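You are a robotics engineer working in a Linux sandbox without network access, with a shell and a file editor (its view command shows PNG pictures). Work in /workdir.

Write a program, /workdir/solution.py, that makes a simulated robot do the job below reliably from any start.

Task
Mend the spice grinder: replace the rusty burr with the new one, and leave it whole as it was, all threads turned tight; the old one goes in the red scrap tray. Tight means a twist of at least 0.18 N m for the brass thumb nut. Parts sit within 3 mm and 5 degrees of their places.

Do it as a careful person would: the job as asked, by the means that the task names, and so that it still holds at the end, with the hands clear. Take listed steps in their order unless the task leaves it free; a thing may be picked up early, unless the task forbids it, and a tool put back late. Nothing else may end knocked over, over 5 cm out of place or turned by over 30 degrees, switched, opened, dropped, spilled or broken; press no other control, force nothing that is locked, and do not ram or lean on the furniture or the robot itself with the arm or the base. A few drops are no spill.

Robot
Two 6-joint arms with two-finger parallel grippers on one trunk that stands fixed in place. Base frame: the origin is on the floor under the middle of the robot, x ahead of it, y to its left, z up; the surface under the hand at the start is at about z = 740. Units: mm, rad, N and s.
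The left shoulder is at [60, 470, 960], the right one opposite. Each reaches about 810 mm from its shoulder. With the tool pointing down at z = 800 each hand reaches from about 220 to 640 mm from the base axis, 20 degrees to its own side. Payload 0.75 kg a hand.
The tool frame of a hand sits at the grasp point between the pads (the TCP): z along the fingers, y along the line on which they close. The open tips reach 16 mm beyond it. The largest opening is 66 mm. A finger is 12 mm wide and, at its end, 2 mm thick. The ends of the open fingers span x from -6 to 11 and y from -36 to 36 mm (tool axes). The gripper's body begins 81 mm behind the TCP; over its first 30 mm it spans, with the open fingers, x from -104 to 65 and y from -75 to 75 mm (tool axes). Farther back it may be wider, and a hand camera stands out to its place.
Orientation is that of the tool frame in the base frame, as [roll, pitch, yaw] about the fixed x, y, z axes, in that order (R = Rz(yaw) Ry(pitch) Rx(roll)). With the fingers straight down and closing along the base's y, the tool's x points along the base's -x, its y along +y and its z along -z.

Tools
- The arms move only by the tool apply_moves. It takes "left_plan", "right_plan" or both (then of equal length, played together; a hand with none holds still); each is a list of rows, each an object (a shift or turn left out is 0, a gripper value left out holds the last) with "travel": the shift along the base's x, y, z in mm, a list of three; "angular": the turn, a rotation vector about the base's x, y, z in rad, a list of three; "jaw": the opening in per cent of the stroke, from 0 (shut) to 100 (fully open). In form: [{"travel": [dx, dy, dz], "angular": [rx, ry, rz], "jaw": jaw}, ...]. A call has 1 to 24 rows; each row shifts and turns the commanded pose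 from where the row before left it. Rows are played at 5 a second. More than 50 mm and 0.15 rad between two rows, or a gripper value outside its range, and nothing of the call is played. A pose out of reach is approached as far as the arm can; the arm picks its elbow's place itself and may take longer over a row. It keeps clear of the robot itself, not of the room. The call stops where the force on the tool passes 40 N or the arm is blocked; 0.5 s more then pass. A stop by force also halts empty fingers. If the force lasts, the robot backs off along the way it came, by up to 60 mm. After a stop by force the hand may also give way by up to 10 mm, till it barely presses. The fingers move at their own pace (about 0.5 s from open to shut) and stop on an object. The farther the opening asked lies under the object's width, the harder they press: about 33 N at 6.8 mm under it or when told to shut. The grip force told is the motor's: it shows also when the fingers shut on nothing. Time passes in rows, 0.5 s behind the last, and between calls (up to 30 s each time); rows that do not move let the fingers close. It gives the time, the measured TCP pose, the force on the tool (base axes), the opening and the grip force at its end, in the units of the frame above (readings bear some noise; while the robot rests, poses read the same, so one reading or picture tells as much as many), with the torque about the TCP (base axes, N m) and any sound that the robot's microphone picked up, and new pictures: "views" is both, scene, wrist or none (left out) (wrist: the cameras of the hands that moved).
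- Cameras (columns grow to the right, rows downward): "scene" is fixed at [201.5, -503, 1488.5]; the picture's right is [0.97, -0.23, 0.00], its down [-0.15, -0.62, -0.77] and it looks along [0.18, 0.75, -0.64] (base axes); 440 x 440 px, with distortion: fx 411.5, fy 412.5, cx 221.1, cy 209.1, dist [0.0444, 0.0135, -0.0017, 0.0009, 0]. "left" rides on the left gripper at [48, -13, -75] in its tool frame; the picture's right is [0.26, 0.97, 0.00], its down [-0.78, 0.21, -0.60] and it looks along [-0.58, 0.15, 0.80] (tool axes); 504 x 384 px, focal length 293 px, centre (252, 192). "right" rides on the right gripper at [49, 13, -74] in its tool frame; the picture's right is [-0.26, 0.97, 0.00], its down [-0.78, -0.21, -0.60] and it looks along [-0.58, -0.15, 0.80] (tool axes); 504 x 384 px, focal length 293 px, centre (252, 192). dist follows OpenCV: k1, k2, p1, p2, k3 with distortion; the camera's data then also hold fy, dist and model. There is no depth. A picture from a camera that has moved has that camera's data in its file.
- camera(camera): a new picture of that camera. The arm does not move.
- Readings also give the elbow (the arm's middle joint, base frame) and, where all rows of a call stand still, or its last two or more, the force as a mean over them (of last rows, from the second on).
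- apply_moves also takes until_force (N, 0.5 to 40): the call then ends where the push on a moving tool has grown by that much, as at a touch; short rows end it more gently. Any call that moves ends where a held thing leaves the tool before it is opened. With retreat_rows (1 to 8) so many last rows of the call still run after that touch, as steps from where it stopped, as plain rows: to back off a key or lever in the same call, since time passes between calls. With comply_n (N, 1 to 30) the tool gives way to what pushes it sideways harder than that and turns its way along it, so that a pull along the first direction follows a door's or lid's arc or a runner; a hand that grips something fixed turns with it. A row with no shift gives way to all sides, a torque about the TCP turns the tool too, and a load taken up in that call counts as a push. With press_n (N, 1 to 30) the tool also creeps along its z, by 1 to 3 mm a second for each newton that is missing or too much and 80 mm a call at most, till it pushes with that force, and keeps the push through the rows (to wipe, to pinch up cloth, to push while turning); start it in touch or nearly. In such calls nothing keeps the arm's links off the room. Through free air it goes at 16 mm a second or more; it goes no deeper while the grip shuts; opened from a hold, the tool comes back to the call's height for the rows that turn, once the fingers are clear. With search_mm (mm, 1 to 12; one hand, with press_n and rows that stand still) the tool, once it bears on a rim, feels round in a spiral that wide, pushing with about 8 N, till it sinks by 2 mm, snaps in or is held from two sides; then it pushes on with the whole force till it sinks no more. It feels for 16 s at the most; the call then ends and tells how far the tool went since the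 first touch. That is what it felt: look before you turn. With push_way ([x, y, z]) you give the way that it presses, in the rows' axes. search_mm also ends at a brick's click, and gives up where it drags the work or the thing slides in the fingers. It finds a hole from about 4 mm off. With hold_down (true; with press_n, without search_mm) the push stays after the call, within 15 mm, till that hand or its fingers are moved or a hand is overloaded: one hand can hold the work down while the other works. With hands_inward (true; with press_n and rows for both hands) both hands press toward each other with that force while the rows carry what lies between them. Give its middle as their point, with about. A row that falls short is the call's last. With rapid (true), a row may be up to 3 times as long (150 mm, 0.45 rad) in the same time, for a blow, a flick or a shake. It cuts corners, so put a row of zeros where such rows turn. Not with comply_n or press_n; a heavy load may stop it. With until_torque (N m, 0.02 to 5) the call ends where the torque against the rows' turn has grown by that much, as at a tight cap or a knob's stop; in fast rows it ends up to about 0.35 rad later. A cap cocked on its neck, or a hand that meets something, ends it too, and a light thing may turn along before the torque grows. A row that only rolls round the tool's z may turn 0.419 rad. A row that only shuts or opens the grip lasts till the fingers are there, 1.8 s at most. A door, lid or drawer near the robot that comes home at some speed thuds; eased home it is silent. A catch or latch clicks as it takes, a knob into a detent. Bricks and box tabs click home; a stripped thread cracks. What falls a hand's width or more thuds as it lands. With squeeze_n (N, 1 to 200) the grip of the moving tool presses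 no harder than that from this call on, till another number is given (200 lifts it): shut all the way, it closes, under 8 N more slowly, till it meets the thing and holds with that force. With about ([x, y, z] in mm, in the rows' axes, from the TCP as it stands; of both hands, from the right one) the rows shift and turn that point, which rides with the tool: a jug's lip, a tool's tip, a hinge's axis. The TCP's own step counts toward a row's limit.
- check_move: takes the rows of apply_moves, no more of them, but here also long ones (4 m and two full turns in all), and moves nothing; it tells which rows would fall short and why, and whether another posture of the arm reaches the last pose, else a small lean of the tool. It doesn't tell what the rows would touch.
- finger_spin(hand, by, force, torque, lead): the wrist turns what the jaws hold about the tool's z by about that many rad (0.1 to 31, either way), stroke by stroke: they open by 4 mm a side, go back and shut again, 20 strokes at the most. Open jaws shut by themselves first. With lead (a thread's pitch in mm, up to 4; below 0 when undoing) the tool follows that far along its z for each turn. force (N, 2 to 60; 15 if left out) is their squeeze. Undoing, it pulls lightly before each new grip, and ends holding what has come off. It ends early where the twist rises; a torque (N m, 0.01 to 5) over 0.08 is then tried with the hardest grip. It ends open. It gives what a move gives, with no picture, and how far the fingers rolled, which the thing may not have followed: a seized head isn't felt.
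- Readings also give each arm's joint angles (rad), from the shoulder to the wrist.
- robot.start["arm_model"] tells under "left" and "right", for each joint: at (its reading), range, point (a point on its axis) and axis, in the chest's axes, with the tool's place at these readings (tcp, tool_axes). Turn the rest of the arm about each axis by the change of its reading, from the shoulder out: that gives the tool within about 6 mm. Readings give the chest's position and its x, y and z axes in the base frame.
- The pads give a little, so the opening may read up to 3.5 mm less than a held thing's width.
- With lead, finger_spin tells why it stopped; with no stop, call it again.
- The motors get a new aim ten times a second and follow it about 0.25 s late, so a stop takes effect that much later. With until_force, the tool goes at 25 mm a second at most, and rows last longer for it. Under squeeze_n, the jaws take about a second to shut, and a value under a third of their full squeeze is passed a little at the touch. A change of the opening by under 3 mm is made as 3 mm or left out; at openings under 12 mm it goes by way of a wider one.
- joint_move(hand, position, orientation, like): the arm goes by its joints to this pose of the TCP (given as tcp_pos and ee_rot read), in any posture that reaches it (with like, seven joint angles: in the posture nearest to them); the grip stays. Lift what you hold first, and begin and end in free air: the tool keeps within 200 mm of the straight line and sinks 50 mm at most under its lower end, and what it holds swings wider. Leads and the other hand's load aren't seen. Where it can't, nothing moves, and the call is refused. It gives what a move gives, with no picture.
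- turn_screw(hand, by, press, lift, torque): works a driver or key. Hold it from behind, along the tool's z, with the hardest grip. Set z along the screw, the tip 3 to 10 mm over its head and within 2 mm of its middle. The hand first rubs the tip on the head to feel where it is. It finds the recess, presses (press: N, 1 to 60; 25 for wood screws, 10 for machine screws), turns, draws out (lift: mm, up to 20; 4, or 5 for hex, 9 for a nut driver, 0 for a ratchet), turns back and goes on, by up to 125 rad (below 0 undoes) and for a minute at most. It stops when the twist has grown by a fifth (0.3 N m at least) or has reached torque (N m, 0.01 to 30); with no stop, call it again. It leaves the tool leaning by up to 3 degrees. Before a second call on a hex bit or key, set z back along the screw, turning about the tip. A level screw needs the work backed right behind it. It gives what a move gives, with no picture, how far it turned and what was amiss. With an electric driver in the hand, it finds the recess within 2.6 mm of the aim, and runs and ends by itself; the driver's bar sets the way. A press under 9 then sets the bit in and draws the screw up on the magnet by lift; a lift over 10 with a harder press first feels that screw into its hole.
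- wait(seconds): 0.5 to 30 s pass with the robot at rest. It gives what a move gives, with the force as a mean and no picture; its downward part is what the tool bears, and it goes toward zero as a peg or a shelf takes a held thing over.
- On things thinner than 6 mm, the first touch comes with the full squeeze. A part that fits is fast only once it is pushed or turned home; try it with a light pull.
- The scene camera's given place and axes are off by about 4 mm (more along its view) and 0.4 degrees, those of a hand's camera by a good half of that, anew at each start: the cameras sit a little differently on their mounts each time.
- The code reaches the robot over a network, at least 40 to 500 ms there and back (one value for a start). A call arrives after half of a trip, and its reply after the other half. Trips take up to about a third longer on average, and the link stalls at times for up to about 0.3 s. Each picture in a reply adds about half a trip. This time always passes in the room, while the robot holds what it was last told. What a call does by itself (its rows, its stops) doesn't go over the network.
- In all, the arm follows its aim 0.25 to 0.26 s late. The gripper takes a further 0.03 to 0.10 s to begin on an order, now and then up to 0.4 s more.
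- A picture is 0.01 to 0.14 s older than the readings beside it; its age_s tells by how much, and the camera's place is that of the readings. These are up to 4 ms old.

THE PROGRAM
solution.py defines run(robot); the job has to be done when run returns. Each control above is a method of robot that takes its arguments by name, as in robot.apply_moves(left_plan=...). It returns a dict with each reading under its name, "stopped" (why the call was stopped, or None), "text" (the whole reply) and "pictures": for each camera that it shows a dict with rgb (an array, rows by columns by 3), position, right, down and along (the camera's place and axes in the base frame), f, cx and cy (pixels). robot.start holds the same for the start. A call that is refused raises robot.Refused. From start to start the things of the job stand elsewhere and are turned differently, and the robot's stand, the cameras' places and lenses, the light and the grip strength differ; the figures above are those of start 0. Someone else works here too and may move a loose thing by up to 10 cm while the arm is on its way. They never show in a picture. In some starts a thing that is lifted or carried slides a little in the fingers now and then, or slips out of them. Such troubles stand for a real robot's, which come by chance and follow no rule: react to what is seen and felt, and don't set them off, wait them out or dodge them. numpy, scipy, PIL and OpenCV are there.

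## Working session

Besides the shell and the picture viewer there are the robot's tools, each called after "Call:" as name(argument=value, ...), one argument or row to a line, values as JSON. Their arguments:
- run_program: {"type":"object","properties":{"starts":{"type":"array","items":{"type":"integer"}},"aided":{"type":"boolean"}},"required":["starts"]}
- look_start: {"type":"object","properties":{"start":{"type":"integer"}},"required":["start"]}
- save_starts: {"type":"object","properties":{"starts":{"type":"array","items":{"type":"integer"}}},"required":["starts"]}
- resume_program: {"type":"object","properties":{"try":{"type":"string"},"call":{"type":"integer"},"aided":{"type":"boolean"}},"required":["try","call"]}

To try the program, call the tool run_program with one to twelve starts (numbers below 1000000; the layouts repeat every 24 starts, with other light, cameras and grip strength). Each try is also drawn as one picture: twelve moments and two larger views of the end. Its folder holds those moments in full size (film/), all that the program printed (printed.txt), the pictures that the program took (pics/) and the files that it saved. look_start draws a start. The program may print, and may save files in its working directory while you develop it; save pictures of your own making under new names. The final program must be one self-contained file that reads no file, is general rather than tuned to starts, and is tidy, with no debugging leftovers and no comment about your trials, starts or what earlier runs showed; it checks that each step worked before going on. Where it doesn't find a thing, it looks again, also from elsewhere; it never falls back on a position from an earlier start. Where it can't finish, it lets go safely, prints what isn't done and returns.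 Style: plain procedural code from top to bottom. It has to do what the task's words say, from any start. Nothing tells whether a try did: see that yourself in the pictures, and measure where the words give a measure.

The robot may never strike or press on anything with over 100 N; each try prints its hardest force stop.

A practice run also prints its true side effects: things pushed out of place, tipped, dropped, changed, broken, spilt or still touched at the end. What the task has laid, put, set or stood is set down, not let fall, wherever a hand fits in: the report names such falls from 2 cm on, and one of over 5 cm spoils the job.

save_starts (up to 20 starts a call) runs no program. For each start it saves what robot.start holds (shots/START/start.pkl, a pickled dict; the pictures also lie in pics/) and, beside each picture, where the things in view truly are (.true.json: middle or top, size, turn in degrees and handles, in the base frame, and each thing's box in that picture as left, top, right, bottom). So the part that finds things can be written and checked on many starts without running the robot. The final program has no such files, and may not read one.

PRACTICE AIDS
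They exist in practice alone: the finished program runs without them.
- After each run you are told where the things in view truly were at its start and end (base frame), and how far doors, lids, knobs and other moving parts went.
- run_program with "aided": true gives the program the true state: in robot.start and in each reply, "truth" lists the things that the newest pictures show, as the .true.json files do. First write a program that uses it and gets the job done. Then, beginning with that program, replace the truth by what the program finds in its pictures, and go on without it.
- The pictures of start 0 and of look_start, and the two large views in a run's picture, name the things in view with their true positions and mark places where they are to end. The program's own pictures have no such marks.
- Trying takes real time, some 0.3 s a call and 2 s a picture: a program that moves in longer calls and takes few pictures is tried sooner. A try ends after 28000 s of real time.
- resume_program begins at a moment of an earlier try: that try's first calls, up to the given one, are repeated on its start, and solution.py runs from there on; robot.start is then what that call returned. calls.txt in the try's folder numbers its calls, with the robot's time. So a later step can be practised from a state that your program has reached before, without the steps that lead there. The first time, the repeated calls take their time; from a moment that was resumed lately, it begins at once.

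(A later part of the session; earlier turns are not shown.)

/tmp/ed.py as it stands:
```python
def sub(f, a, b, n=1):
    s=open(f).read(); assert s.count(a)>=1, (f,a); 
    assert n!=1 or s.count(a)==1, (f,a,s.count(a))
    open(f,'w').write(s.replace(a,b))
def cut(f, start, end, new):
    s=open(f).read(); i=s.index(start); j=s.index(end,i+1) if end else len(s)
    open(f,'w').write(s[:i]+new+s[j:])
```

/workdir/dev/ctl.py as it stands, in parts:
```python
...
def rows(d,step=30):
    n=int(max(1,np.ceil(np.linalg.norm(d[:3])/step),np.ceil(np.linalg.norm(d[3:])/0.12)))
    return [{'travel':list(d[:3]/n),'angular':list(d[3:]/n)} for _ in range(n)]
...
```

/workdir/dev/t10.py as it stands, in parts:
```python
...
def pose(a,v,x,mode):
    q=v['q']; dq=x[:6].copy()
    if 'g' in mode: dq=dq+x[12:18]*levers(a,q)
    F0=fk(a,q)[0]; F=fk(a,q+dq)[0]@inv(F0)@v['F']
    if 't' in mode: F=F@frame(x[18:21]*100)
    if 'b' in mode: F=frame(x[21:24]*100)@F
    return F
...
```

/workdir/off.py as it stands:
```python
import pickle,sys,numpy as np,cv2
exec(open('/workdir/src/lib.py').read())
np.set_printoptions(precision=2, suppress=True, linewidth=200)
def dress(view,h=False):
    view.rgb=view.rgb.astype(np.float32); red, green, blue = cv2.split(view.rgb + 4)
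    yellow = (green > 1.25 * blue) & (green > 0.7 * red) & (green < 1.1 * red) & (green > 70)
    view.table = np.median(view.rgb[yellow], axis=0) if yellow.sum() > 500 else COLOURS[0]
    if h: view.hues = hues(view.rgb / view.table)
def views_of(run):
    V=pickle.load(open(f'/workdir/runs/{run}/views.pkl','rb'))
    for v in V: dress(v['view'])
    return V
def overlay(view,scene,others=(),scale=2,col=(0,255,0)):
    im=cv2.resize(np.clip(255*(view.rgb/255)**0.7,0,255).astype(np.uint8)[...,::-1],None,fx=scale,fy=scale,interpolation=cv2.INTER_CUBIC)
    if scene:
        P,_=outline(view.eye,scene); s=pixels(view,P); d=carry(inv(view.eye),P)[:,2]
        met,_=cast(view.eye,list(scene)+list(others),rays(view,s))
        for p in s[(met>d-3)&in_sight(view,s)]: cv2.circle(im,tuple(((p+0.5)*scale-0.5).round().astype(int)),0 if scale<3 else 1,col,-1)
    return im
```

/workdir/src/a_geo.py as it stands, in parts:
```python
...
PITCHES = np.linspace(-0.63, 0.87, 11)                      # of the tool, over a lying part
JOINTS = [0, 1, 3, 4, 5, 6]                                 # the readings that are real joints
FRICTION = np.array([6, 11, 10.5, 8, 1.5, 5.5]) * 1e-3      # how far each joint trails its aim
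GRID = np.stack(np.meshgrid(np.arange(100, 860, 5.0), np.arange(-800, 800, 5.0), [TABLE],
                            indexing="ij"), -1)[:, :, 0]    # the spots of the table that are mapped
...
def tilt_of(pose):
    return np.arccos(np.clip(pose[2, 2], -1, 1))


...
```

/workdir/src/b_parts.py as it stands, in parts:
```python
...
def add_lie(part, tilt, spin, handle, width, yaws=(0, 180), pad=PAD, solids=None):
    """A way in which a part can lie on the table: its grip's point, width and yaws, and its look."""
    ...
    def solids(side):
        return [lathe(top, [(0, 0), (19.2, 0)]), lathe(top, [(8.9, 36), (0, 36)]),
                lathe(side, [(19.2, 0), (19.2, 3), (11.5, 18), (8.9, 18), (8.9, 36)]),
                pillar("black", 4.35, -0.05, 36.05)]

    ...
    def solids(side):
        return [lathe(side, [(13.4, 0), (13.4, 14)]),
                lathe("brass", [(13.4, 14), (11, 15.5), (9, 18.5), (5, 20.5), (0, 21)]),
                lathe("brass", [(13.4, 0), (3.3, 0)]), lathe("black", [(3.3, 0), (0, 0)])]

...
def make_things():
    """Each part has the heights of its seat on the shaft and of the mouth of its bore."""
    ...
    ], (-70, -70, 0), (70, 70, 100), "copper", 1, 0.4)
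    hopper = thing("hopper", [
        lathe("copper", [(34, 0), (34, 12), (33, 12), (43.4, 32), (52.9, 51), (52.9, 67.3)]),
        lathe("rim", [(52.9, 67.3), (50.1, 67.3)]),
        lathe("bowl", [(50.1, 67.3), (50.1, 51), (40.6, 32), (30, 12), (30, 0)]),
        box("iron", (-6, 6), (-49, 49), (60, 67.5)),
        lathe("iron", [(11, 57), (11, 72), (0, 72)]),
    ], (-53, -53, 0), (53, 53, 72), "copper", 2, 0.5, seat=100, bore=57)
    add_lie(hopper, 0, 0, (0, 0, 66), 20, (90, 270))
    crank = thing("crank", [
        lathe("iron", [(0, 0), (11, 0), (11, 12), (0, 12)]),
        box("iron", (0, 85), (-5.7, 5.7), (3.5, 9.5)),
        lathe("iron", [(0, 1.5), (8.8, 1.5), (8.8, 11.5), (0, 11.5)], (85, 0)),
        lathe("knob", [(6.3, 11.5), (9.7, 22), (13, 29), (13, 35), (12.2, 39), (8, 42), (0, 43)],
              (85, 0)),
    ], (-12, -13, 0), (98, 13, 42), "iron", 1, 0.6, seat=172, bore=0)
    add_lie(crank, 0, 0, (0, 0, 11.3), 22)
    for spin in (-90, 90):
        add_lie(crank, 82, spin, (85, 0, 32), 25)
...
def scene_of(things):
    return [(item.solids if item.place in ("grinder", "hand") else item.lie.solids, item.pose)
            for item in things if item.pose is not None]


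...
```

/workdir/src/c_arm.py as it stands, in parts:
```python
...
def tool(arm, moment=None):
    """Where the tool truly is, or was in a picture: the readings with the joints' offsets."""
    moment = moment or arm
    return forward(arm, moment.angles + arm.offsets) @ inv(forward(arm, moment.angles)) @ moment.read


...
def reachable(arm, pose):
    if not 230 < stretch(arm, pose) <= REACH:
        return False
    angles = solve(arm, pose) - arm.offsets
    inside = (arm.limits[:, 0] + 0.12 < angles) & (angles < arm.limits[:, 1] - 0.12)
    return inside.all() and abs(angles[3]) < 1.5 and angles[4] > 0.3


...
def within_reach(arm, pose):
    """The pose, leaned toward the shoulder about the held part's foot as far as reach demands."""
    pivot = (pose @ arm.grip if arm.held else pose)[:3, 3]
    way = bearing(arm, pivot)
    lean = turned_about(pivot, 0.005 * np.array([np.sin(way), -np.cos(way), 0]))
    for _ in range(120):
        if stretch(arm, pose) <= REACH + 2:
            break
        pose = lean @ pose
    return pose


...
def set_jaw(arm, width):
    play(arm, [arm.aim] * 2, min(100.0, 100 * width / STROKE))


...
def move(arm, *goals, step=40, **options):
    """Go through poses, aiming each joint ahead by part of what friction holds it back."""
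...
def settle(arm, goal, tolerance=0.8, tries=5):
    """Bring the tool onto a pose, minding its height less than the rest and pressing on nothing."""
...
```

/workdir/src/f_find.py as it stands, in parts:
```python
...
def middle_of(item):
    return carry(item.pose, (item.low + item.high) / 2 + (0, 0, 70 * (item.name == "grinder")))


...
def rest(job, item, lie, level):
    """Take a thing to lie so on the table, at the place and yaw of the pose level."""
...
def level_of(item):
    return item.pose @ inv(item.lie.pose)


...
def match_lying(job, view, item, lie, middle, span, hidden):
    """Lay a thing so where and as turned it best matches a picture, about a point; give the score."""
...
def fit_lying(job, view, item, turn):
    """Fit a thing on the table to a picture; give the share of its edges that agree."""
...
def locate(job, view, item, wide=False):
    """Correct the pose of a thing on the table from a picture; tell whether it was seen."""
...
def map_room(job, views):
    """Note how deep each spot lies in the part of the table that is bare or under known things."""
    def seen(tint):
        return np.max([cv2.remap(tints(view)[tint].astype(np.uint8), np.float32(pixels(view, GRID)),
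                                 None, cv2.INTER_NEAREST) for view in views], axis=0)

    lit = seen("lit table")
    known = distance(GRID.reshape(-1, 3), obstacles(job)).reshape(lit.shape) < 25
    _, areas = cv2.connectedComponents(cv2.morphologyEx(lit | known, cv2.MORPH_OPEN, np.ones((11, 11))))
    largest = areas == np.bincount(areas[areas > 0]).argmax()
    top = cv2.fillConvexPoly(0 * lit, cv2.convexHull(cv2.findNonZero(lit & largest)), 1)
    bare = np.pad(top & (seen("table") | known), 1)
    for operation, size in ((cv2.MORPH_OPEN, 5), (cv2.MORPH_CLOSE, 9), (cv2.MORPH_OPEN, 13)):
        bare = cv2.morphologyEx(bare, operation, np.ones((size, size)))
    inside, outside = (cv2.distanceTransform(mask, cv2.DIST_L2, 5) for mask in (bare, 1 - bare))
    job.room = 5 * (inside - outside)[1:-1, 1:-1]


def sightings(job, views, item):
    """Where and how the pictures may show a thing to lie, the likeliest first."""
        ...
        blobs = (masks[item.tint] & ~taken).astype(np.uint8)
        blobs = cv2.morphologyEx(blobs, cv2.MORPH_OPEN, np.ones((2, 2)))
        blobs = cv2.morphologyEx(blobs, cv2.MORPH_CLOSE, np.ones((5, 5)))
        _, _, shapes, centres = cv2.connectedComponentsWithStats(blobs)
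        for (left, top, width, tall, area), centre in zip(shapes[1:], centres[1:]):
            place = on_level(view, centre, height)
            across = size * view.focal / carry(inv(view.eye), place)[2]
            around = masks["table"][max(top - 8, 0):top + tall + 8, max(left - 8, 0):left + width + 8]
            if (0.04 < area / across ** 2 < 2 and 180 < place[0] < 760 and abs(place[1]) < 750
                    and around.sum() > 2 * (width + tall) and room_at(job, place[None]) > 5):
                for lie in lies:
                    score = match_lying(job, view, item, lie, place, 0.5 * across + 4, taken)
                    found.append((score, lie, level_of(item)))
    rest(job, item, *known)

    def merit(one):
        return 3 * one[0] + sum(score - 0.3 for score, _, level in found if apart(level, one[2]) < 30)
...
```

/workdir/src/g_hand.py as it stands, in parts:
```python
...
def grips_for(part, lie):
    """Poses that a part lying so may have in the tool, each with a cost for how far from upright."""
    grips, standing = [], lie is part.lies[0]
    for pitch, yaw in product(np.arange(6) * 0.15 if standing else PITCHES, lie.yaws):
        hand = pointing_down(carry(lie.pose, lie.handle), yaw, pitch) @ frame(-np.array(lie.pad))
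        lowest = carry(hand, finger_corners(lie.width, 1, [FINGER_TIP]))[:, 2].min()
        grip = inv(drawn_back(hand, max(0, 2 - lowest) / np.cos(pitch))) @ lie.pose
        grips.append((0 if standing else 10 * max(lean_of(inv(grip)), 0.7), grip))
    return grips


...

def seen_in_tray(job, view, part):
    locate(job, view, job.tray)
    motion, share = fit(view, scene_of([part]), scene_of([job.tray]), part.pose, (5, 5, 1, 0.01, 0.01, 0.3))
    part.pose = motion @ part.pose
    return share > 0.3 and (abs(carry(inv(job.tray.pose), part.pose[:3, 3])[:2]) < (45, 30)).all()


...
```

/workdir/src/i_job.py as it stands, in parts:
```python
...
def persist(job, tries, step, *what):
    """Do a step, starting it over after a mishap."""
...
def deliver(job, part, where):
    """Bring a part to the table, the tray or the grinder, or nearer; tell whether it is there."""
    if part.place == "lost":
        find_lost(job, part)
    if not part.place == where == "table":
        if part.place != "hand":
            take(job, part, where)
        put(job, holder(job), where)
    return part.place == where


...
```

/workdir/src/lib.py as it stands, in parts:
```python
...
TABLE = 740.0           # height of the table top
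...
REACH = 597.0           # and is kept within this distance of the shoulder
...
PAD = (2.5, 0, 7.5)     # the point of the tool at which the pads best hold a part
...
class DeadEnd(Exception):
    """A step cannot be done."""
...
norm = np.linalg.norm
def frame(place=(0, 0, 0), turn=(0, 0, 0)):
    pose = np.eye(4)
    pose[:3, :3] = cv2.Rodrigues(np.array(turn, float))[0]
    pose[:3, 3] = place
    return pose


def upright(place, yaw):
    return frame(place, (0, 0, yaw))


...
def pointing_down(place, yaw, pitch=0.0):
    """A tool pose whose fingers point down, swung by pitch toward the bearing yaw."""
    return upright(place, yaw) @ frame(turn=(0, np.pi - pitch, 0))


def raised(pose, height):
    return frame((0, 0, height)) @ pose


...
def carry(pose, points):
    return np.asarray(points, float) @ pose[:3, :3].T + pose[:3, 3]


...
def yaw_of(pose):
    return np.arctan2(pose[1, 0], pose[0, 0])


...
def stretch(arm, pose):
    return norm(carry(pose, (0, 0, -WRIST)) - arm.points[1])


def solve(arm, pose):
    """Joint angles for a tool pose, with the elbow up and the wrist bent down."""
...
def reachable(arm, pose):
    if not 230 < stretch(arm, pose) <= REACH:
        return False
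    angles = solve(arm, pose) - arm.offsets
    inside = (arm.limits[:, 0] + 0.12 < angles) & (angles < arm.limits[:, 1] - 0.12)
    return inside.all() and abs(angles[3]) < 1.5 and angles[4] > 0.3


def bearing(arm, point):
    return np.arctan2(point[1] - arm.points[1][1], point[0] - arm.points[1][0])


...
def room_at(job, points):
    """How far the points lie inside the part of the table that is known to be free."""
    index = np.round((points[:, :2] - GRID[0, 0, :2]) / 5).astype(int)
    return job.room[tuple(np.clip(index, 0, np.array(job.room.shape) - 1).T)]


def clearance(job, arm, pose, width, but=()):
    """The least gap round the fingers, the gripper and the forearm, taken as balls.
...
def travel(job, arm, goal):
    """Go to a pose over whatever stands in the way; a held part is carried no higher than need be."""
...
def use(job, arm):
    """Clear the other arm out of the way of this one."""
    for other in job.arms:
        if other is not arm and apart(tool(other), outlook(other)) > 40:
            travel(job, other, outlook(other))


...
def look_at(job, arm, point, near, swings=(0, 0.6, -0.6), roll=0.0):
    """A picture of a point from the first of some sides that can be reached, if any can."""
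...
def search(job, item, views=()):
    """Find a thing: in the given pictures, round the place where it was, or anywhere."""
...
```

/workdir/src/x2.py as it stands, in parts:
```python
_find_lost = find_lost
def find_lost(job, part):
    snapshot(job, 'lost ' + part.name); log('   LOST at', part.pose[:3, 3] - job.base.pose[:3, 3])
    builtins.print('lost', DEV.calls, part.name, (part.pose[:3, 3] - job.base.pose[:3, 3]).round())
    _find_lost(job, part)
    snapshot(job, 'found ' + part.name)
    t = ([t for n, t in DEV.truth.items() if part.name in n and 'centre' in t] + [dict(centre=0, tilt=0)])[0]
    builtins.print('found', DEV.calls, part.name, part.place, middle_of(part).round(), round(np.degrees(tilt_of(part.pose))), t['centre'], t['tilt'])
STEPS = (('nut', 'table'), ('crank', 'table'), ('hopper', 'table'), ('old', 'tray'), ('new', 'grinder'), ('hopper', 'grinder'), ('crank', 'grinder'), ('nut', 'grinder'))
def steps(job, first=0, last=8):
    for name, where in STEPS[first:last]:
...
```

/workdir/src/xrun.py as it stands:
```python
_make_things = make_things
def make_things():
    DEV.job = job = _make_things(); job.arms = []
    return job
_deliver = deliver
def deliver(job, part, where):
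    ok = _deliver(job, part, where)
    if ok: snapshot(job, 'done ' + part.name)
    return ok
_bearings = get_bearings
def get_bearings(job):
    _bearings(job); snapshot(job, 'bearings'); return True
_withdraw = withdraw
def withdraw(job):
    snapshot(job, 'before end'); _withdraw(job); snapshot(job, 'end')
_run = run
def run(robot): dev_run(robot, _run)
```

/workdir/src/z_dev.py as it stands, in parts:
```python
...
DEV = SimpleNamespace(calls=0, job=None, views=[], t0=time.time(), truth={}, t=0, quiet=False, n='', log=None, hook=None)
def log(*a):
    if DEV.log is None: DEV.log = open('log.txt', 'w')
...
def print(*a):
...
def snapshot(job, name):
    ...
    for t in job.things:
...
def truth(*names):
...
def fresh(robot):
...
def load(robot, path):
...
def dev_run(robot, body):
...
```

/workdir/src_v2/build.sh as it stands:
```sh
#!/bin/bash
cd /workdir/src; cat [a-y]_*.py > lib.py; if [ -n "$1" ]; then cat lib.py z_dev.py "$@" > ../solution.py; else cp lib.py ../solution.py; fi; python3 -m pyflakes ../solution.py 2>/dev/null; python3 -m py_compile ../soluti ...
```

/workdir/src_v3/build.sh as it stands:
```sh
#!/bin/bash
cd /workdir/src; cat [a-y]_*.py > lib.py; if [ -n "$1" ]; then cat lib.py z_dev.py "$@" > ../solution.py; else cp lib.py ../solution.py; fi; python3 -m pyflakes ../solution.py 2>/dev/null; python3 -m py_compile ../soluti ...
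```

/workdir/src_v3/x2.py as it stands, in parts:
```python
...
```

View /workdir/runs/027_start51/film.png

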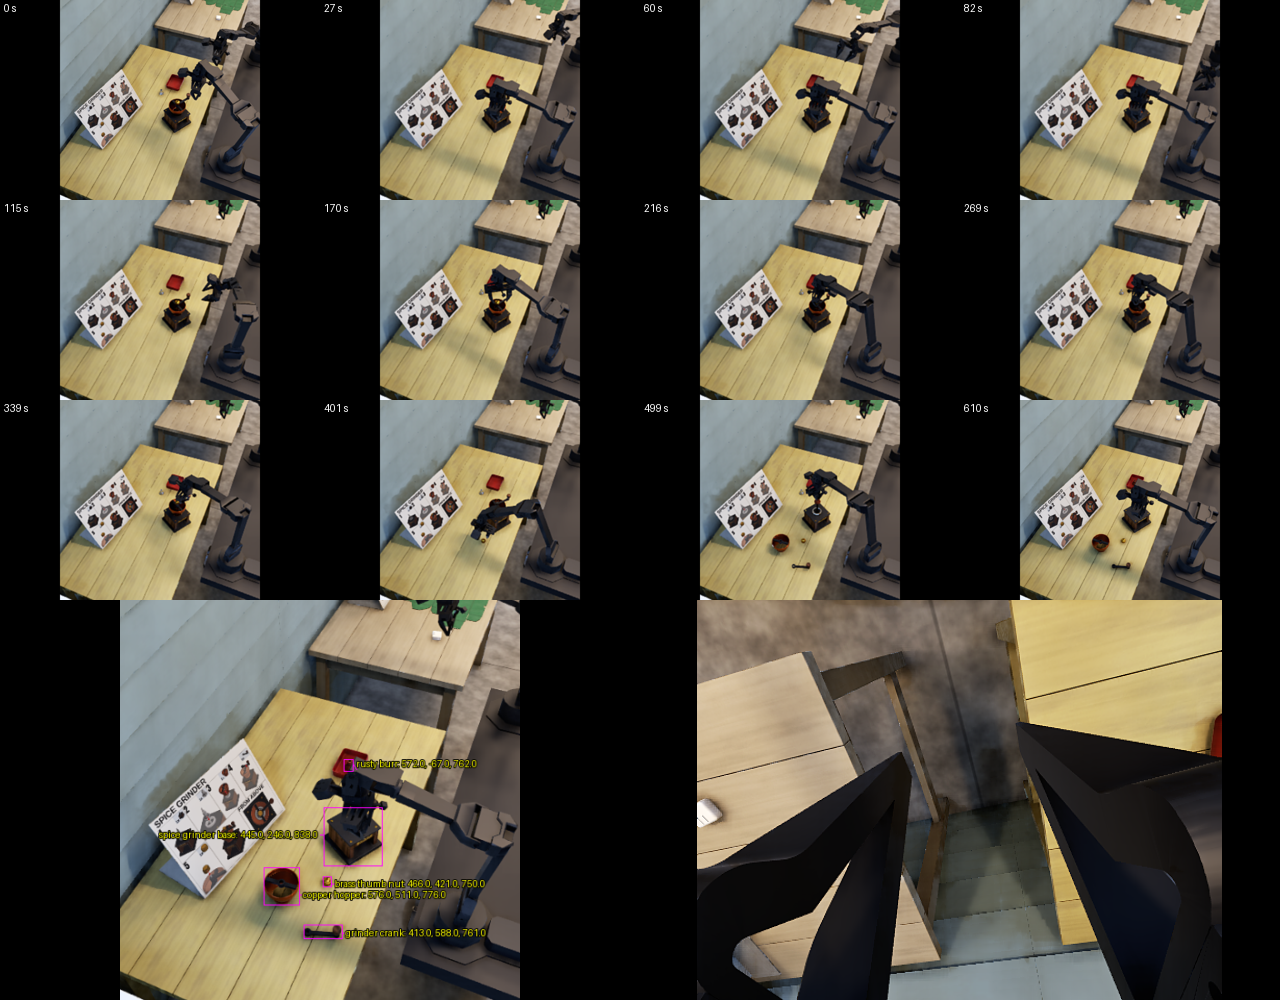

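```bash
cd /workdir; cat > /tmp/r1.py <<'E'
exec(open('/workdir/off.py').read())
job=pickle.load(open('/workdir/runs/027_start51/state_257.pkl','rb'))
p=job.new; print(p.pose[:3,3], room_at(job,p.pose[None,:3,3]), job.base.pose[:3,3])
for arm in job.arms:
    print(arm.name, arm.points[1])
    b=bearing(arm,p.pose[:3,3])
    for pitch in (0.6,0.75,0.9,1.05,1.2):
        row=[]
        for sw in np.radians([-45,-30,-15,0,15,30,45]):
            hand=pointing_down(carry(p.pose,p.lie.handle),b+sw,pitch)@frame(-np.array(PAD))
            row.append(f"{stretch(arm,hand):.0f}/{int(reachable(arm,hand))}/{clearance(job,arm,hand,38,[p.name]):.0f}" if stretch(arm,hand)<620 else f"{stretch(arm,hand):.0f}")
        print(pitch,*row)
E
python3 /tmp/r1.py; grep -ho "new burr middle \[[^]]*\]" -r runs/*/printed.txt 2>/dev/null | head -3; python3 - <<'E'
import glob,re,numpy as np
R=[]
for f in sorted(glob.glob('/workdir/runs/02[4-7]*/log.txt')):
    t=open(f).read()
    g=lambda n:(lambda m: np.array(eval(m.group(1))) if m else None)(re.search(r'TT '+n+r' (\[[^]]*\])',t))
    b,n,tr=g('spice grinder base'),g('new burr'),g('red scrap tray')
    if b is None or n is None: continue
    d=lambda p:(round(np.hypot(p[0]-60,p[1]-470)),round(np.hypot(p[0]-60,p[1]+470)))
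    R.append((min(d(n)),f.split('/')[-2],n[:2],d(n),d(b),d(tr) if tr is not None else 0))
for r in sorted(R,key=lambda r:-r[0])[:10]: print(r)
print(sorted([min(r[5]) for r in R if r[5]])[-8:], sorted([r[4][0] for r in R])[-8:])
E
```

```text
[630.24  48.97 740.05] [194.81] [447.04 244.17 740.46]
left [ 60.  470.2 960.1]
0.6 633 612/0/-24 599/0/4 594/0/22 599/0/31 612/0/26 633
0.75 619/0/-17 593/0/-12 577/0/1 571/1/21 577/0/31 593/0/25 619/0/19
0.9 609/0/-4 578/0/-18 558/1/-8 551/0/13 558/1/19 578/0/11 609/0/8
1.05 602/0/5 568/0/-17 545/0/-21 537/0/-15 545/0/-3 568/0/1 602/0/-9
1.2 600/0/-9 563/0/-20 538/0/-41 529/0/-45 538/0/-17 563/0/-9 600/0/-17
right [  60.  -469.8  960.1]
0.6 695 674 661 656 661 674 695
0.75 680 655 638 632 638 655 680
0.9 670 640 620/0/-2 613/0/-9 620/0/-11 640 670
1.05 662 629 606/0/-15 598/0/-19 606/0/-24 629 662
1.2 659 622 598/0/-17 590/0/-18 598/0/-24 622 659
(708, '025_start27', array([660.,  95.]), (708, 824), (445, 813), (743, 648))
(706, '027_start51', array([630.,  54.]), (706, 774), (445, 813), (743, 648))
(638, '026_start40', array([506.,  14.]), (638, 658), (547, 775), (748, 440))
(638, '027_start40', array([506.,  14.]), (638, 658), (547, 775), (748, 440))
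(632, '026_start42', array([536., -54.]), (708, 632), (536, 670), (829, 524))
(618, '026_start37', array([ 571., -123.]), (783, 618), (458, 703), (846, 456))
(615, '026_start44', array([537., -82.]), (730, 615), (529, 629), (807, 470))
(608, '026_start45', array([489.,  39.]), (608, 666), (498, 782), (742, 614))
(608, '027_start45', array([489.,  39.]), (608, 666), (498, 782), (742, 614))
(606, '025_start29', array([509.,  63.]), (606, 697), (481, 843), (748, 578))
[639, 647, 648, 648, 673, 673, 680, 680] [529, 536, 539, 539, 547, 547, 564, 564]
```

```bash
cd /workdir; cat > /tmp/r1.py <<'E'
exec(open('/workdir/off.py').read())
job=pickle.load(open('/workdir/runs/027_start51/state_257.pkl','rb'))
p=job.new; arm=job.arms[0]; print(arm.limits.T, arm.offsets, np.degrees(yaw_of(p.pose)), np.degrees(bearing(arm,p.pose[:3,3])))
b=bearing(arm,p.pose[:3,3])
for pitch in (0.6,0.675,0.75,0.825,0.9):
    for sw in np.radians([-8,0,8,15]):
        hand=pointing_down(carry(p.pose,p.lie.handle),b+sw,pitch)@frame(-np.array(PAD))
        print(pitch,round(np.degrees(sw)),f"{stretch(arm,hand):.0f}/{int(reachable(arm,hand))}/{clearance(job,arm,hand,38,[p.name]):.0f}",solve(arm,hand))
E
python3 /tmp/r1.py
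```

```text
[[-3.05 -1.82  0.03 -3.05 -1.83 -3.05]
 [ 3.05  1.22  3.11  3.05  2.2   3.05]] [ 0.03  0.01 -0.01 -0.06 -0.02  0.03] -86.88512558939237 -36.45299748820551
0.6 -8 596/0/12 [ 0.61  1.22  0.57  0.14  0.76 -0.24]
0.6 0 594/0/22 [ 0.64  1.21  0.59  0.    0.74 -0.  ]
0.6 8 596/0/31 [ 0.66  1.22  0.57 -0.14  0.76  0.24]
0.6 15 599/0/31 [ 0.69  1.26  0.5  -0.24  0.82  0.42]
0.675 -8 583/0/12 [ 0.61  1.15  0.74  0.19  0.59 -0.3 ]
0.675 0 582/0/22 [ 0.64  1.14  0.76  0.    0.56 -0.  ]
0.675 8 583/0/33 [ 0.67  1.15  0.74 -0.19  0.59  0.29]
0.675 15 587/0/31 [ 0.69  1.18  0.69 -0.33  0.65  0.52]
0.75 -8 572/0/10 [ 0.6   1.11  0.87  0.28  0.44 -0.39]
0.75 0 571/1/21 [ 0.64  1.1   0.88  0.    0.41 -0.  ]
0.75 8 572/0/33 [ 0.67  1.11  0.87 -0.28  0.44  0.38]
0.75 15 577/0/31 [ 0.7   1.13  0.82 -0.46  0.51  0.65]
0.825 -8 562/1/6 [ 0.6   1.09  0.96  0.44  0.31 -0.55]
0.825 0 560/0/19 [ 0.64  1.08  0.98  0.    0.26 -0.  ]
0.825 8 562/1/26 [ 0.67  1.09  0.96 -0.44  0.31  0.54]
0.825 15 567/1/26 [ 0.71  1.11  0.92 -0.66  0.4   0.85]
0.9 -8 553/0/-2 [ 0.6   1.07  1.04  0.78  0.2  -0.89]
0.9 0 551/0/13 [ 0.64  1.06  1.05  0.    0.13 -0.  ]
0.9 8 553/0/16 [ 0.68  1.07  1.04 -0.78  0.2   0.88]
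0.9 15 558/1/19 [ 0.71  1.09  0.99 -0.97  0.32  1.16]
```

```bash
cd /workdir; for f in runs/02[5-7]*/log.txt; do grep -B4 "PRINT the.*slipped" $f | grep -v "stops so far" | grep -v "^ *fit\|^ *T " | cut -c1-75 | sed 's/stopped in//; s/(left hand)//; s/q5.*//; s/slipped.*//' | tr -s ' ' | tr '\n' '|' | sed "s/|--|/\n/g; s/^/$(echo $f | cut -c10-16) /"; grep -q "PRINT the.*slipped" $f && echo; done; grep -h "TEXT" runs/02[5-7]*/log.txt | cut -d' ' -f6- | grep -v "stops so far" | sed 's/[0-9.]\+/N/g' | sort | uniq -c | sort -rn | head -12 | cut -c1-200
```

```text
start24  453 725.3 l set_jaw/close_on [414.7 250. 758.8] | 454 726.5 l take/deliver [411.7 251.7 784.8] | STOP 455 row 8 : the held thing left the tool; the| TEXT 455 heard: thud|PRINT the thumb nut |
start25  307 575.8 r nudge/settle [ 348.2 -265.9 774.4] | 308 577.2 r set_jaw/close_on [ 348.1 -265.5 774.5] | 309 578.5 r take/deliver [ 347. -267.1 801.4] | STOP 310 row 6 (right hand): the held thing left the tool; th|PRINT the new burr |
start26  285 555.6 l reach_for/take [297.3 86.7 777.5] | 286 556.5 l steady_look/reach_for [297.3 86.9 777.3] | 288 558.4 l set_jaw/close_on [297.3 87.1 777.1] |PRINT the new burr 
 424 771.5 l set_jaw/close_on [457.6 344.8 758.8] | 425 772.8 l take/deliver [455. 346.5 783. ] | STOP 426 row 13 : the held thing left the tool; th| TEXT 426 heard: thud, thud|PRINT the thumb nut |
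start30  294 528.1 r nudge/settle [447. -85.4 773.4] | 295 529.4 r set_jaw/close_on [446.4 -85.8 774.1] | 296 530.7 r take/deliver [443.2 -89.2 794.1] | STOP 297 row 1 (right hand): the held thing left the tool; th|PRINT the new burr |
start48  322 619.7 l nudge/settle [461.6 580.4 813.5] | 323 621.1 l set_jaw/close_on [461.8 580.6 813.8] | 324 622.5 l take/deliver [459.5 579.2 835.8] | STOP 325 row 5 : the held thing left the tool; the|PRINT the hopper 
 437 935.0 l set_jaw/close_on [413. 255.7 758.9] | 438 936.5 l take/deliver [410.4 258.1 782.5] | STOP 439 row 6 : the held thing left the tool; the| TEXT 439 heard: thud|PRINT the thumb nut |
start40  304 538.0 l nudge/settle [462. 597.3 812.1] | 305 539.2 l set_jaw/close_on [462.4 596.6 812.1] | 306 540.4 l take/deliver [457.7 595.4 833. ] | STOP 307 row 5 : the held thing left the tool; the|PRINT the hopper |
start49  145 297.3 l unscrew/take [422.3 41.7 965.4] | 146 298.5 l draw_off/take [422.2 39.7 975.3] | STOP 148 row 5 : the held thing left the tool; the| TEXT 148 heard: thud|PRINT the thumb nut 
 175 352.9 l draw_off/take [421.8 39.1 951.9] | 176 354.0 l draw_off/take [422.3 37.9 958.1] | 177 355.4 l draw_off/take [422.5 37.8 972.6] | STOP 178 row 21 : the held thing left the tool; th|PRINT the crank 
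 502 909.1 l nudge/settle [394.8 302.3 759.6] | 503 910.8 l set_jaw/close_on [395.8 301.9 759.7] | 504 912.1 l take/deliver [392.8 303.3 784. ] | STOP 505 row 18 : the held thing left the tool; th|PRINT the thumb nut |
start50  310 581.3 l nudge/settle [323.8 792.4 814.4] | 311 582.5 l nudge/settle [326.3 793. 815.8] | 312 583.8 l set_jaw/close_on [327.1 793.8 816.1] | STOP 313 row 3 : the held thing left the tool; the|PRINT the hopper |
start51  141 322.2 l set_jaw/close_on [447.2 243.7 951.1] | 142 325.8 l roll/unscrew [447.7 244.1 951.3] | 143 327.5 l unscrew/take [447.3 244. 956.7] | STOP 144 row 5 : the held thing left the tool; the|PRINT the thumb nut |
start52  313 557.1 l nudge/settle [476.9 340.3 815.5] | 314 558.3 l set_jaw/close_on [476.7 340.6 815. ] | 315 559.6 l take/deliver [473.2 341.3 839.3] | STOP 316 row 1 : the held thing left the tool; the|PRINT the hopper 
 403 688.0 l nudge/settle [502.5 395. 757.4] | 404 689.2 l set_jaw/close_on [502.3 395.7 757.8] | 405 690.5 l take/deliver [498.1 396.1 780.4] | STOP 406 row 6 : the held thing left the tool; the|PRINT the crank 
 434 738.7 l nudge/settle [478.4 351. 759.8] | 435 739.9 l set_jaw/close_on [478.2 351.1 759.4] | STOP 436 row 3 : the held thing left the tool; the|PRINT the crank |
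start54  374 688.1 l nudge/settle [476.5 505. 812.1] | 375 689.5 l nudge/settle [477.8 505.6 812.1] | 376 690.9 l set_jaw/close_on [478. 505.1 812.4] | STOP 377 row 3 : the held thing left the tool; the|PRINT the hopper |
    195 right hand out of reach, approached as far as the arm can: row N (row N: joint N at its end (N is at the shoulder); short by N mm and N rad)
     53 right hand out of reach, approached as far as the arm can: row N (row N: the arm is stretched; short by N mm and N rad)
     13 left hand out of reach, approached as far as the arm can: row N (row N: joint N at its end (N is at the shoulder); short by N mm and N rad)
     10 right hand out of reach, approached as far as the arm can: row N (row N: the arm would meet the robot's body; short by N mm and N rad)
     10 right hand out of reach, approached as far as the arm can: row N (row N: joint N, N at its end (N is at the shoulder); short by N mm and N rad)
      7 right hand out of reach, approached as far as the arm can: row N (row N: the arm can't take that pose from this posture; short by N mm and N rad)
      6 the left forearm leant on something, up to N N
      5 left hand out of reach, approached as far as the arm can: row N (row N: the arm is stretched; short by N mm and N rad)
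      4 left hand out of reach, approached as far as the arm can: row N (row N: the arm would meet the robot's body; short by N mm and N rad)
      4 heard: thud, thud
      3 heard: thud
      1 left hand out of reach, approached as far as the arm can: row N (row N: joint N, N at its end (N is at the shoulder); short by N mm and N rad)
```

```bash
cd /workdir/src; grep -l "forearm leant" ../runs/02[5-7]*/log.txt; python3 - <<'E'
import sys; sys.path.insert(0,'/tmp')
from ed import *
sub('f_find.py',"bare = np.pad(top & (seen(\"table\") | known), 1)","bare = np.pad(top & (seen(\"table\") | known), 10)")
sub('f_find.py',"(inside - outside)[1:-1, 1:-1]","(inside - outside)[10:-10, 10:-10]")
sub('f_find.py',"abs(place[1]) < 750","abs(place[1]) < 800")
sub('c_arm.py',"""    inside = (arm.limits[:, 0] + 0.12 < angles) & (angles < arm.limits[:, 1] - 0.12)
""","""    inside = (arm.limits[:, 0] + MARGINS < angles) & (angles < arm.limits[:, 1] - MARGINS)
""")
sub('a_geo.py',"""FRICTION =""","""LEANS = (0, 0.15, 0.3, 0.45, 0.6, 0.68, 0.75, 0.82)        # and over a standing one
FRICTION =""")
sub('a_geo.py',"""JOINTS = [0, 1, 3, 4, 5, 6]                                 # the readings that are real joints
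LEANS = (0, 0.15, 0.3, 0.45, 0.6, 0.68, 0.75, 0.82)        # and over a standing one
""","""LEANS = (0, 0.15, 0.3, 0.45, 0.6, 0.68, 0.75, 0.82)         # and over a standing one
JOINTS = [0, 1, 3, 4, 5, 6]                                 # the readings that are real joints
MARGINS = np.array([12, 5, 12, 12, 12, 12]) * 1e-2          # how far each keeps from its stops
""")
sub('g_hand.py',"product(np.arange(6) * 0.15 if standing else PITCHES","product(LEANS if standing else PITCHES")
sub('b_parts.py',"""    add_lie(hopper, 0, 0, (0, 0, 66), 20, (90, 270))
""","""    add_lie(hopper, 0, 0, (0, 0, 66), 20, (90, 270))
    add_lie(hopper, 70, 0, None, 0, solids=hopper.solids[:3] + hopper.solids[4:])
""")
E
./build.sh x2.py xrun.py; cat > /tmp/h1.py <<'E'
exec(open('/workdir/off.py').read())
run='027_start40'; job=pickle.load(open(f'/workdir/runs/{run}/state_309.pkl','rb'))
new=make_things(); h=job.hopper; h.lies=new.hopper.lies; h.solids=new.hopper.solids; h.lie=h.lies[0]
V=[v for v in views_of(run) if 309<v['call']<323]
for v in V: v['view'].eye=v['eye']; dress(v['view'],True)
views=[v['view'] for v in V]; print([v['call'] for v in V])
S=sightings(job,views[:3],h)
for lie,level in S: print(tilt_of(lie.pose),level[:3,3],np.degrees(yaw_of(level)))
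ims=[]
for view in views:
    rest(job,h,*S[0])
    for lie in h.lies:
        sc=match_lying(job,view,h,lie,middle_of(h),120,False); sh=fit_lying(job,view,h,0.1); print(round(tilt_of(lie.pose),1),round(sc,2),round(sh,2),middle_of(h),np.degrees(yaw_of(level_of(h))).round(),end=' | ')
    print(locate(job,view,h,True)); ims.append(overlay(view,scene_of([h]),scale=1))
cv2.imwrite('/tmp/ov.png',np.vstack([np.hstack(ims[:2]),np.hstack(ims[2:4])]))
E
python3 /tmp/h1.py
```

```text
../runs/025_start35/log.txt
[312, 315, 319, 322]
1.2217304763960306 [458.7  553.83 740.  ] 103.58171579771633
1.2217304763960306 [410.87 571.2  740.  ] 18.58171579771632
0.0 0.6 0.07 [438.51 574.36 776.03] 5.0 | 1.2 0.91 0.74 [449.78 588.   784.51] 103.0 | True
0.0 0.78 0.5 [447.14 591.63 776.05] 84.0 | 1.2 0.8 0.35 [424.14 582.36 784.55] 26.0 | True
0.0 0.7 0.17 [446.27 590.34 776.21] 23.0 | 1.2 0.91 0.62 [450.65 587.48 784.57] 103.0 | True
0.0 0.56 0.08 [450.37 593.65 776.27] 42.0 | 1.2 0.86 0.65 [450.36 588.15 783.48] 104.0 | True
```

View /tmp/ov.png

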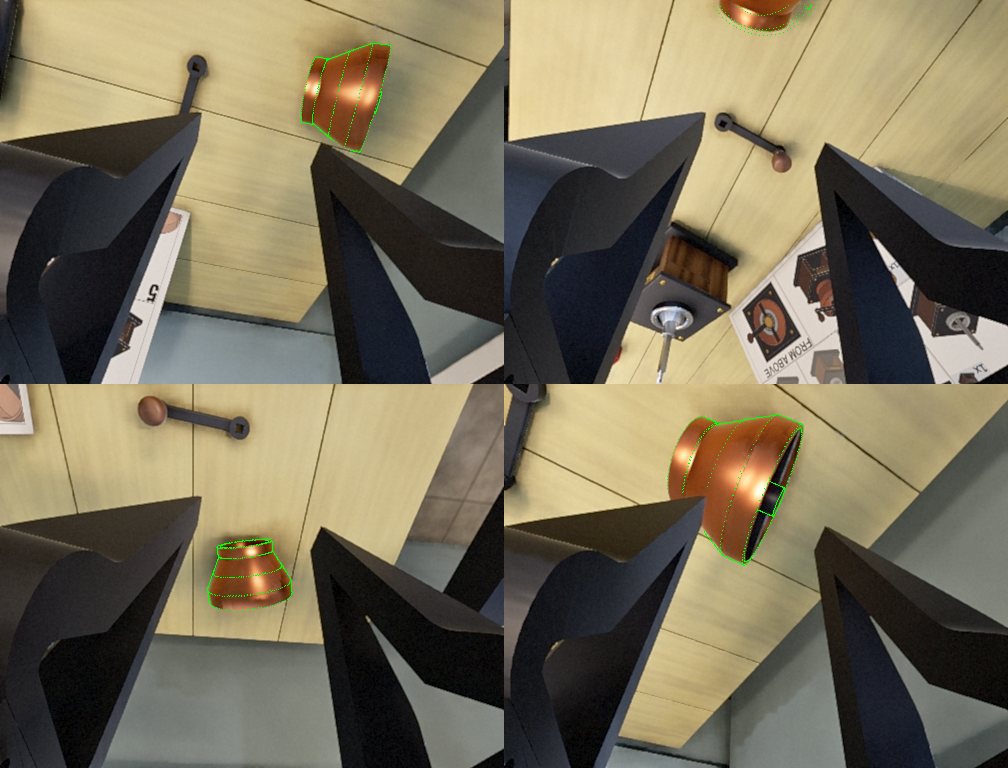

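```bash
cd /workdir/src; python3 - <<'E'
import sys; sys.path.insert(0,'/tmp')
from ed import *
s=open('g_hand.py').read()
s=s.replace('''def seen_in_tray(job''','''def tip_up_hopper(job):
    """Tip the toppled hopper back onto its foot with a level push at the top of its rim."""
    def stroke(arm, yaw):
        return [within_reach(arm, level_of(job.hopper) @ pointing_down((x, 0, 107), yaw))
                for x in (85, -35)]

    def room(choice):
        return min(clearance(job, choice[0], pose, 30, [job.hopper.name]) if reachable(choice[0], pose)
                   else -np.inf for pose in stroke(*choice))

    arm, yaw = max(product(job.arms, (0, np.pi)), key=room)
    if room((arm, yaw)) < 0:
        raise DeadEnd("the toppled hopper is out of reach")
    use(job, arm)
    set_jaw(arm, 30)
    start, end = stroke(arm, yaw)
    travel(job, arm, raised(start, 40))
    settle(arm, start, 3)
    move(arm, end, step=6)
    move(arm, raised(tool(arm), 60), step=12)
    job.hopper.place = "lost"


def seen_in_tray(job''')
open('g_hand.py','w').write(s)
sub('i_job.py',"""    if not part.place == where == "table":
""","""    if part is job.hopper and part.lie is not part.lies[0]:
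        tip_up_hopper(job)
    elif not part.place == where == "table":
""")
sub('c_arm.py',"if stretch(arm, pose) <= REACH + 2:","if stretch(arm, pose) <= REACH:")
E
cat > x6.py <<'E'
def run(robot):
    def body(robot):
        job = load(robot, '/workdir/runs/027_start40/state_309.pkl')
        persist(job, 14, deliver, job.hopper, 'grinder'); snapshot(job, 'done')
    dev_run(robot, body)
E
./build.sh x2.py x6.py; cat xdrop.py; sed -n 305,312p ../runs/027_start40/calls.txt
```

```text
def body(robot):
    job = fresh(robot); get_bearings(job); snapshot(job, 'bearings')
    rng = np.random.default_rng(int(job.base.pose[0, 3] * 100)); DEV.armed = False
    def hook(n, k):
        import sys
        names = []; f = sys._getframe()
        while f: names.append(f.f_code.co_name); f = f.f_back
        arm = [a for a in job.arms if a.held and a.name + '_plan' in k]
        if not (DEV.armed and n == 'apply_moves' and arm and 'travel' in names): return False
        rows = k[arm[0].name + '_plan']
        if len(rows) < 8: return False
        i = int(rng.integers(2, len(rows) - 3)); rows[i]['jaw'] = 100 * (arm[0].width + 10) / 66; rows[i + 2]['jaw'] = 0; del rows[i + 3:]
        DEV.armed = False
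        return True
    DEV.hook = hook
    for name, where in STEPS:
        part = getattr(job, name); DEV.armed = True
        try: deliver(job, part, where)
        except DeadEnd as e:
            t = [t for n, t in DEV.truth.items() if part.name in n and 'centre' in t][0]
            builtins.print('DEAD', DEV.calls, e, np.array(t['centre']) - job.base.pose[:3, 3], t['tilt']); snapshot(job, 'dead')
            if where == 'grinder' or part.place != 'lost': break
        snapshot(job, 'done ' + part.name)
    use(job, None)
def run(robot): dev_run(robot, body)
305 539.2 s apply_moves
306 540.4 s apply_moves
307 542.1 s apply_moves
308 543.3 s apply_moves
309 545.5 s apply_moves
310 547.4 s apply_moves
311 548.2 s apply_moves
312 548.2 s camera
```

Call:
resume_program(
  try="027_start40",
  call=309,
  aided=true,
)

```text
start 40: the program ran to its end; ended at 671 s after 75 calls; force stops 0; side effects: none; picture: runs/028_start40/film.png
truly, at the start (base frame, mm): spice grinder base middle [511.0, 160.0, 838.0], turned -108.0 degrees; new burr middle [506.0, 14.0, 758.0], turned 44.0 degrees; copper hopper middle [511.0, 160.0, 876.0], turned -108.0 degrees; grinder crank middle [498.0, 118.0, 933.0], turned -108.0 degrees; brass thumb nut middle [511.0, 160.0, 934.0], turned -108.0 degrees; rusty burr middle [511.0, 160.0, 858.0], turned -108.0 degrees; scrap top [403.0, -195.0, 744.0], turned -15.0 degrees; red scrap tray middle [403.0, -195.0, 755.0], turned -15.0 degrees
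truly, at the end (base frame, mm): spice grinder base middle [511.0, 160.0, 838.0], turned -108.0 degrees; new burr middle [511.0, 160.0, 858.0], turned -17.0 degrees; copper hopper middle [512.0, 160.0, 876.0], turned -107.0 degrees; grinder crank middle [521.0, 425.0, 761.0], turned -6.0 degrees; brass thumb nut middle [341.0, 159.0, 750.0], turned -109.0 degrees; rusty burr middle [403.0, -195.0, 762.0], turned -166.0 degrees; scrap top [403.0, -195.0, 744.0], turned -15.0 degrees; leaflet middle [768.0, 239.0, 873.0], turned -97.0 degrees; red scrap tray middle [403.0, -195.0, 755.0], turned -15.0 degrees
lost 309 hopper [-39. 319.  70.]
found 322 hopper table [450. 588. 785.] 70 [452.0, 587.0, 784.0] 70
lost 327 hopper [-51. 392.  32.]
found 340 hopper table [468. 519. 776.] 0 [469.0, 517.0, 776.0] 0
```

```bash
cd /workdir/src; cat > xdrop.py <<'E'
def tell(job, part, tag):
    t = [t for n, t in DEV.truth.items() if part.name in n and 'centre' in t][0]
    b = DEV.truth['spice grinder base']
    rel = (np.array(t['centre']) - np.r_[b['centre'][:2], TABLE]) @ upright((0, 0, 0), np.radians(b['yaw']))[:3, :3]
    builtins.print(tag, DEV.calls, part.name, rel.round(), t['tilt'])
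def body(robot):
    job = fresh(robot); get_bearings(job); snapshot(job, 'bearings')
    rng = np.random.default_rng(int(job.base.pose[0, 3] * 100)); DEV.armed = False
    def hook(n, k):
        import sys
        names = []; f = sys._getframe()
        while f: names.append(f.f_code.co_name); f = f.f_back
        arm = [a for a in job.arms if a.held and a.name + '_plan' in k]
        if not (DEV.armed and n == 'apply_moves' and arm and 'travel' in names): return False
        arm = arm[0]; rows = k[arm.name + '_plan']
        far = norm((arm.held.pose[:3, 3] + np.cumsum([[0, 0, 0]] + [r['travel'] for r in rows], 0) - job.base.pose[:3, 3])[:, :2], axis=1) > DEV.armed
        cross = np.flatnonzero(far[1:] != far[:-1])
        if not len(cross): return False
        i = int(cross[0]); rows += [dict(travel=[0, 0, 0]) for _ in range(3)]
        rows[i]['jaw'] = 100 * (arm.width + 8) / 66; rows[i + 2]['jaw'] = 0; del rows[min(24, i + 3):]
        DEV.d = DEV.armed; DEV.armed = False
        return True
    DEV.hook = hook
    global find_lost
    def find_lost(job, part):
        snapshot(job, 'lost ' + part.name)
        for roll in (0, 1.4, -1.4): look_at(job, job.main, middle_of(job.base), 200, roll=roll)
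        tell(job, part, f'fell d={DEV.d:.0f}')
        _find_lost(job, part)
    for name, where in STEPS:
        part = getattr(job, name)
        DEV.armed = rng.uniform(10, 100) if rng.random() < dict(nut=0.7, crank=0.35, hopper=0.6, old=1, new=1)[name] else 0
        try: persist(job, 14, deliver, part, where)
        except DeadEnd as e:
            tell(job, part, f'DEAD {e}'); snapshot(job, 'dead')
            if where == 'grinder' or name in ('crank', 'hopper'): break
        if name == 'hopper' and where == 'table' and job.nut.place == 'lost':
            for roll in (0, 1.4, -1.4): look_at(job, job.main, middle_of(job.base), 200, roll=roll)
            tell(job, job.nut, 'after')
        snapshot(job, 'done ' + part.name)
        if name == 'crank' and where == 'grinder': break
    use(job, None)
def run(robot): dev_run(robot, body)
E
python3 - <<'E'
s=open('xrun.py').read()
open('xdrop.py','w').write("_find_lost = find_lost\n"+open('xdrop.py').read())
E
./build.sh x2.py xdrop.py
```

```text
(no output)
```

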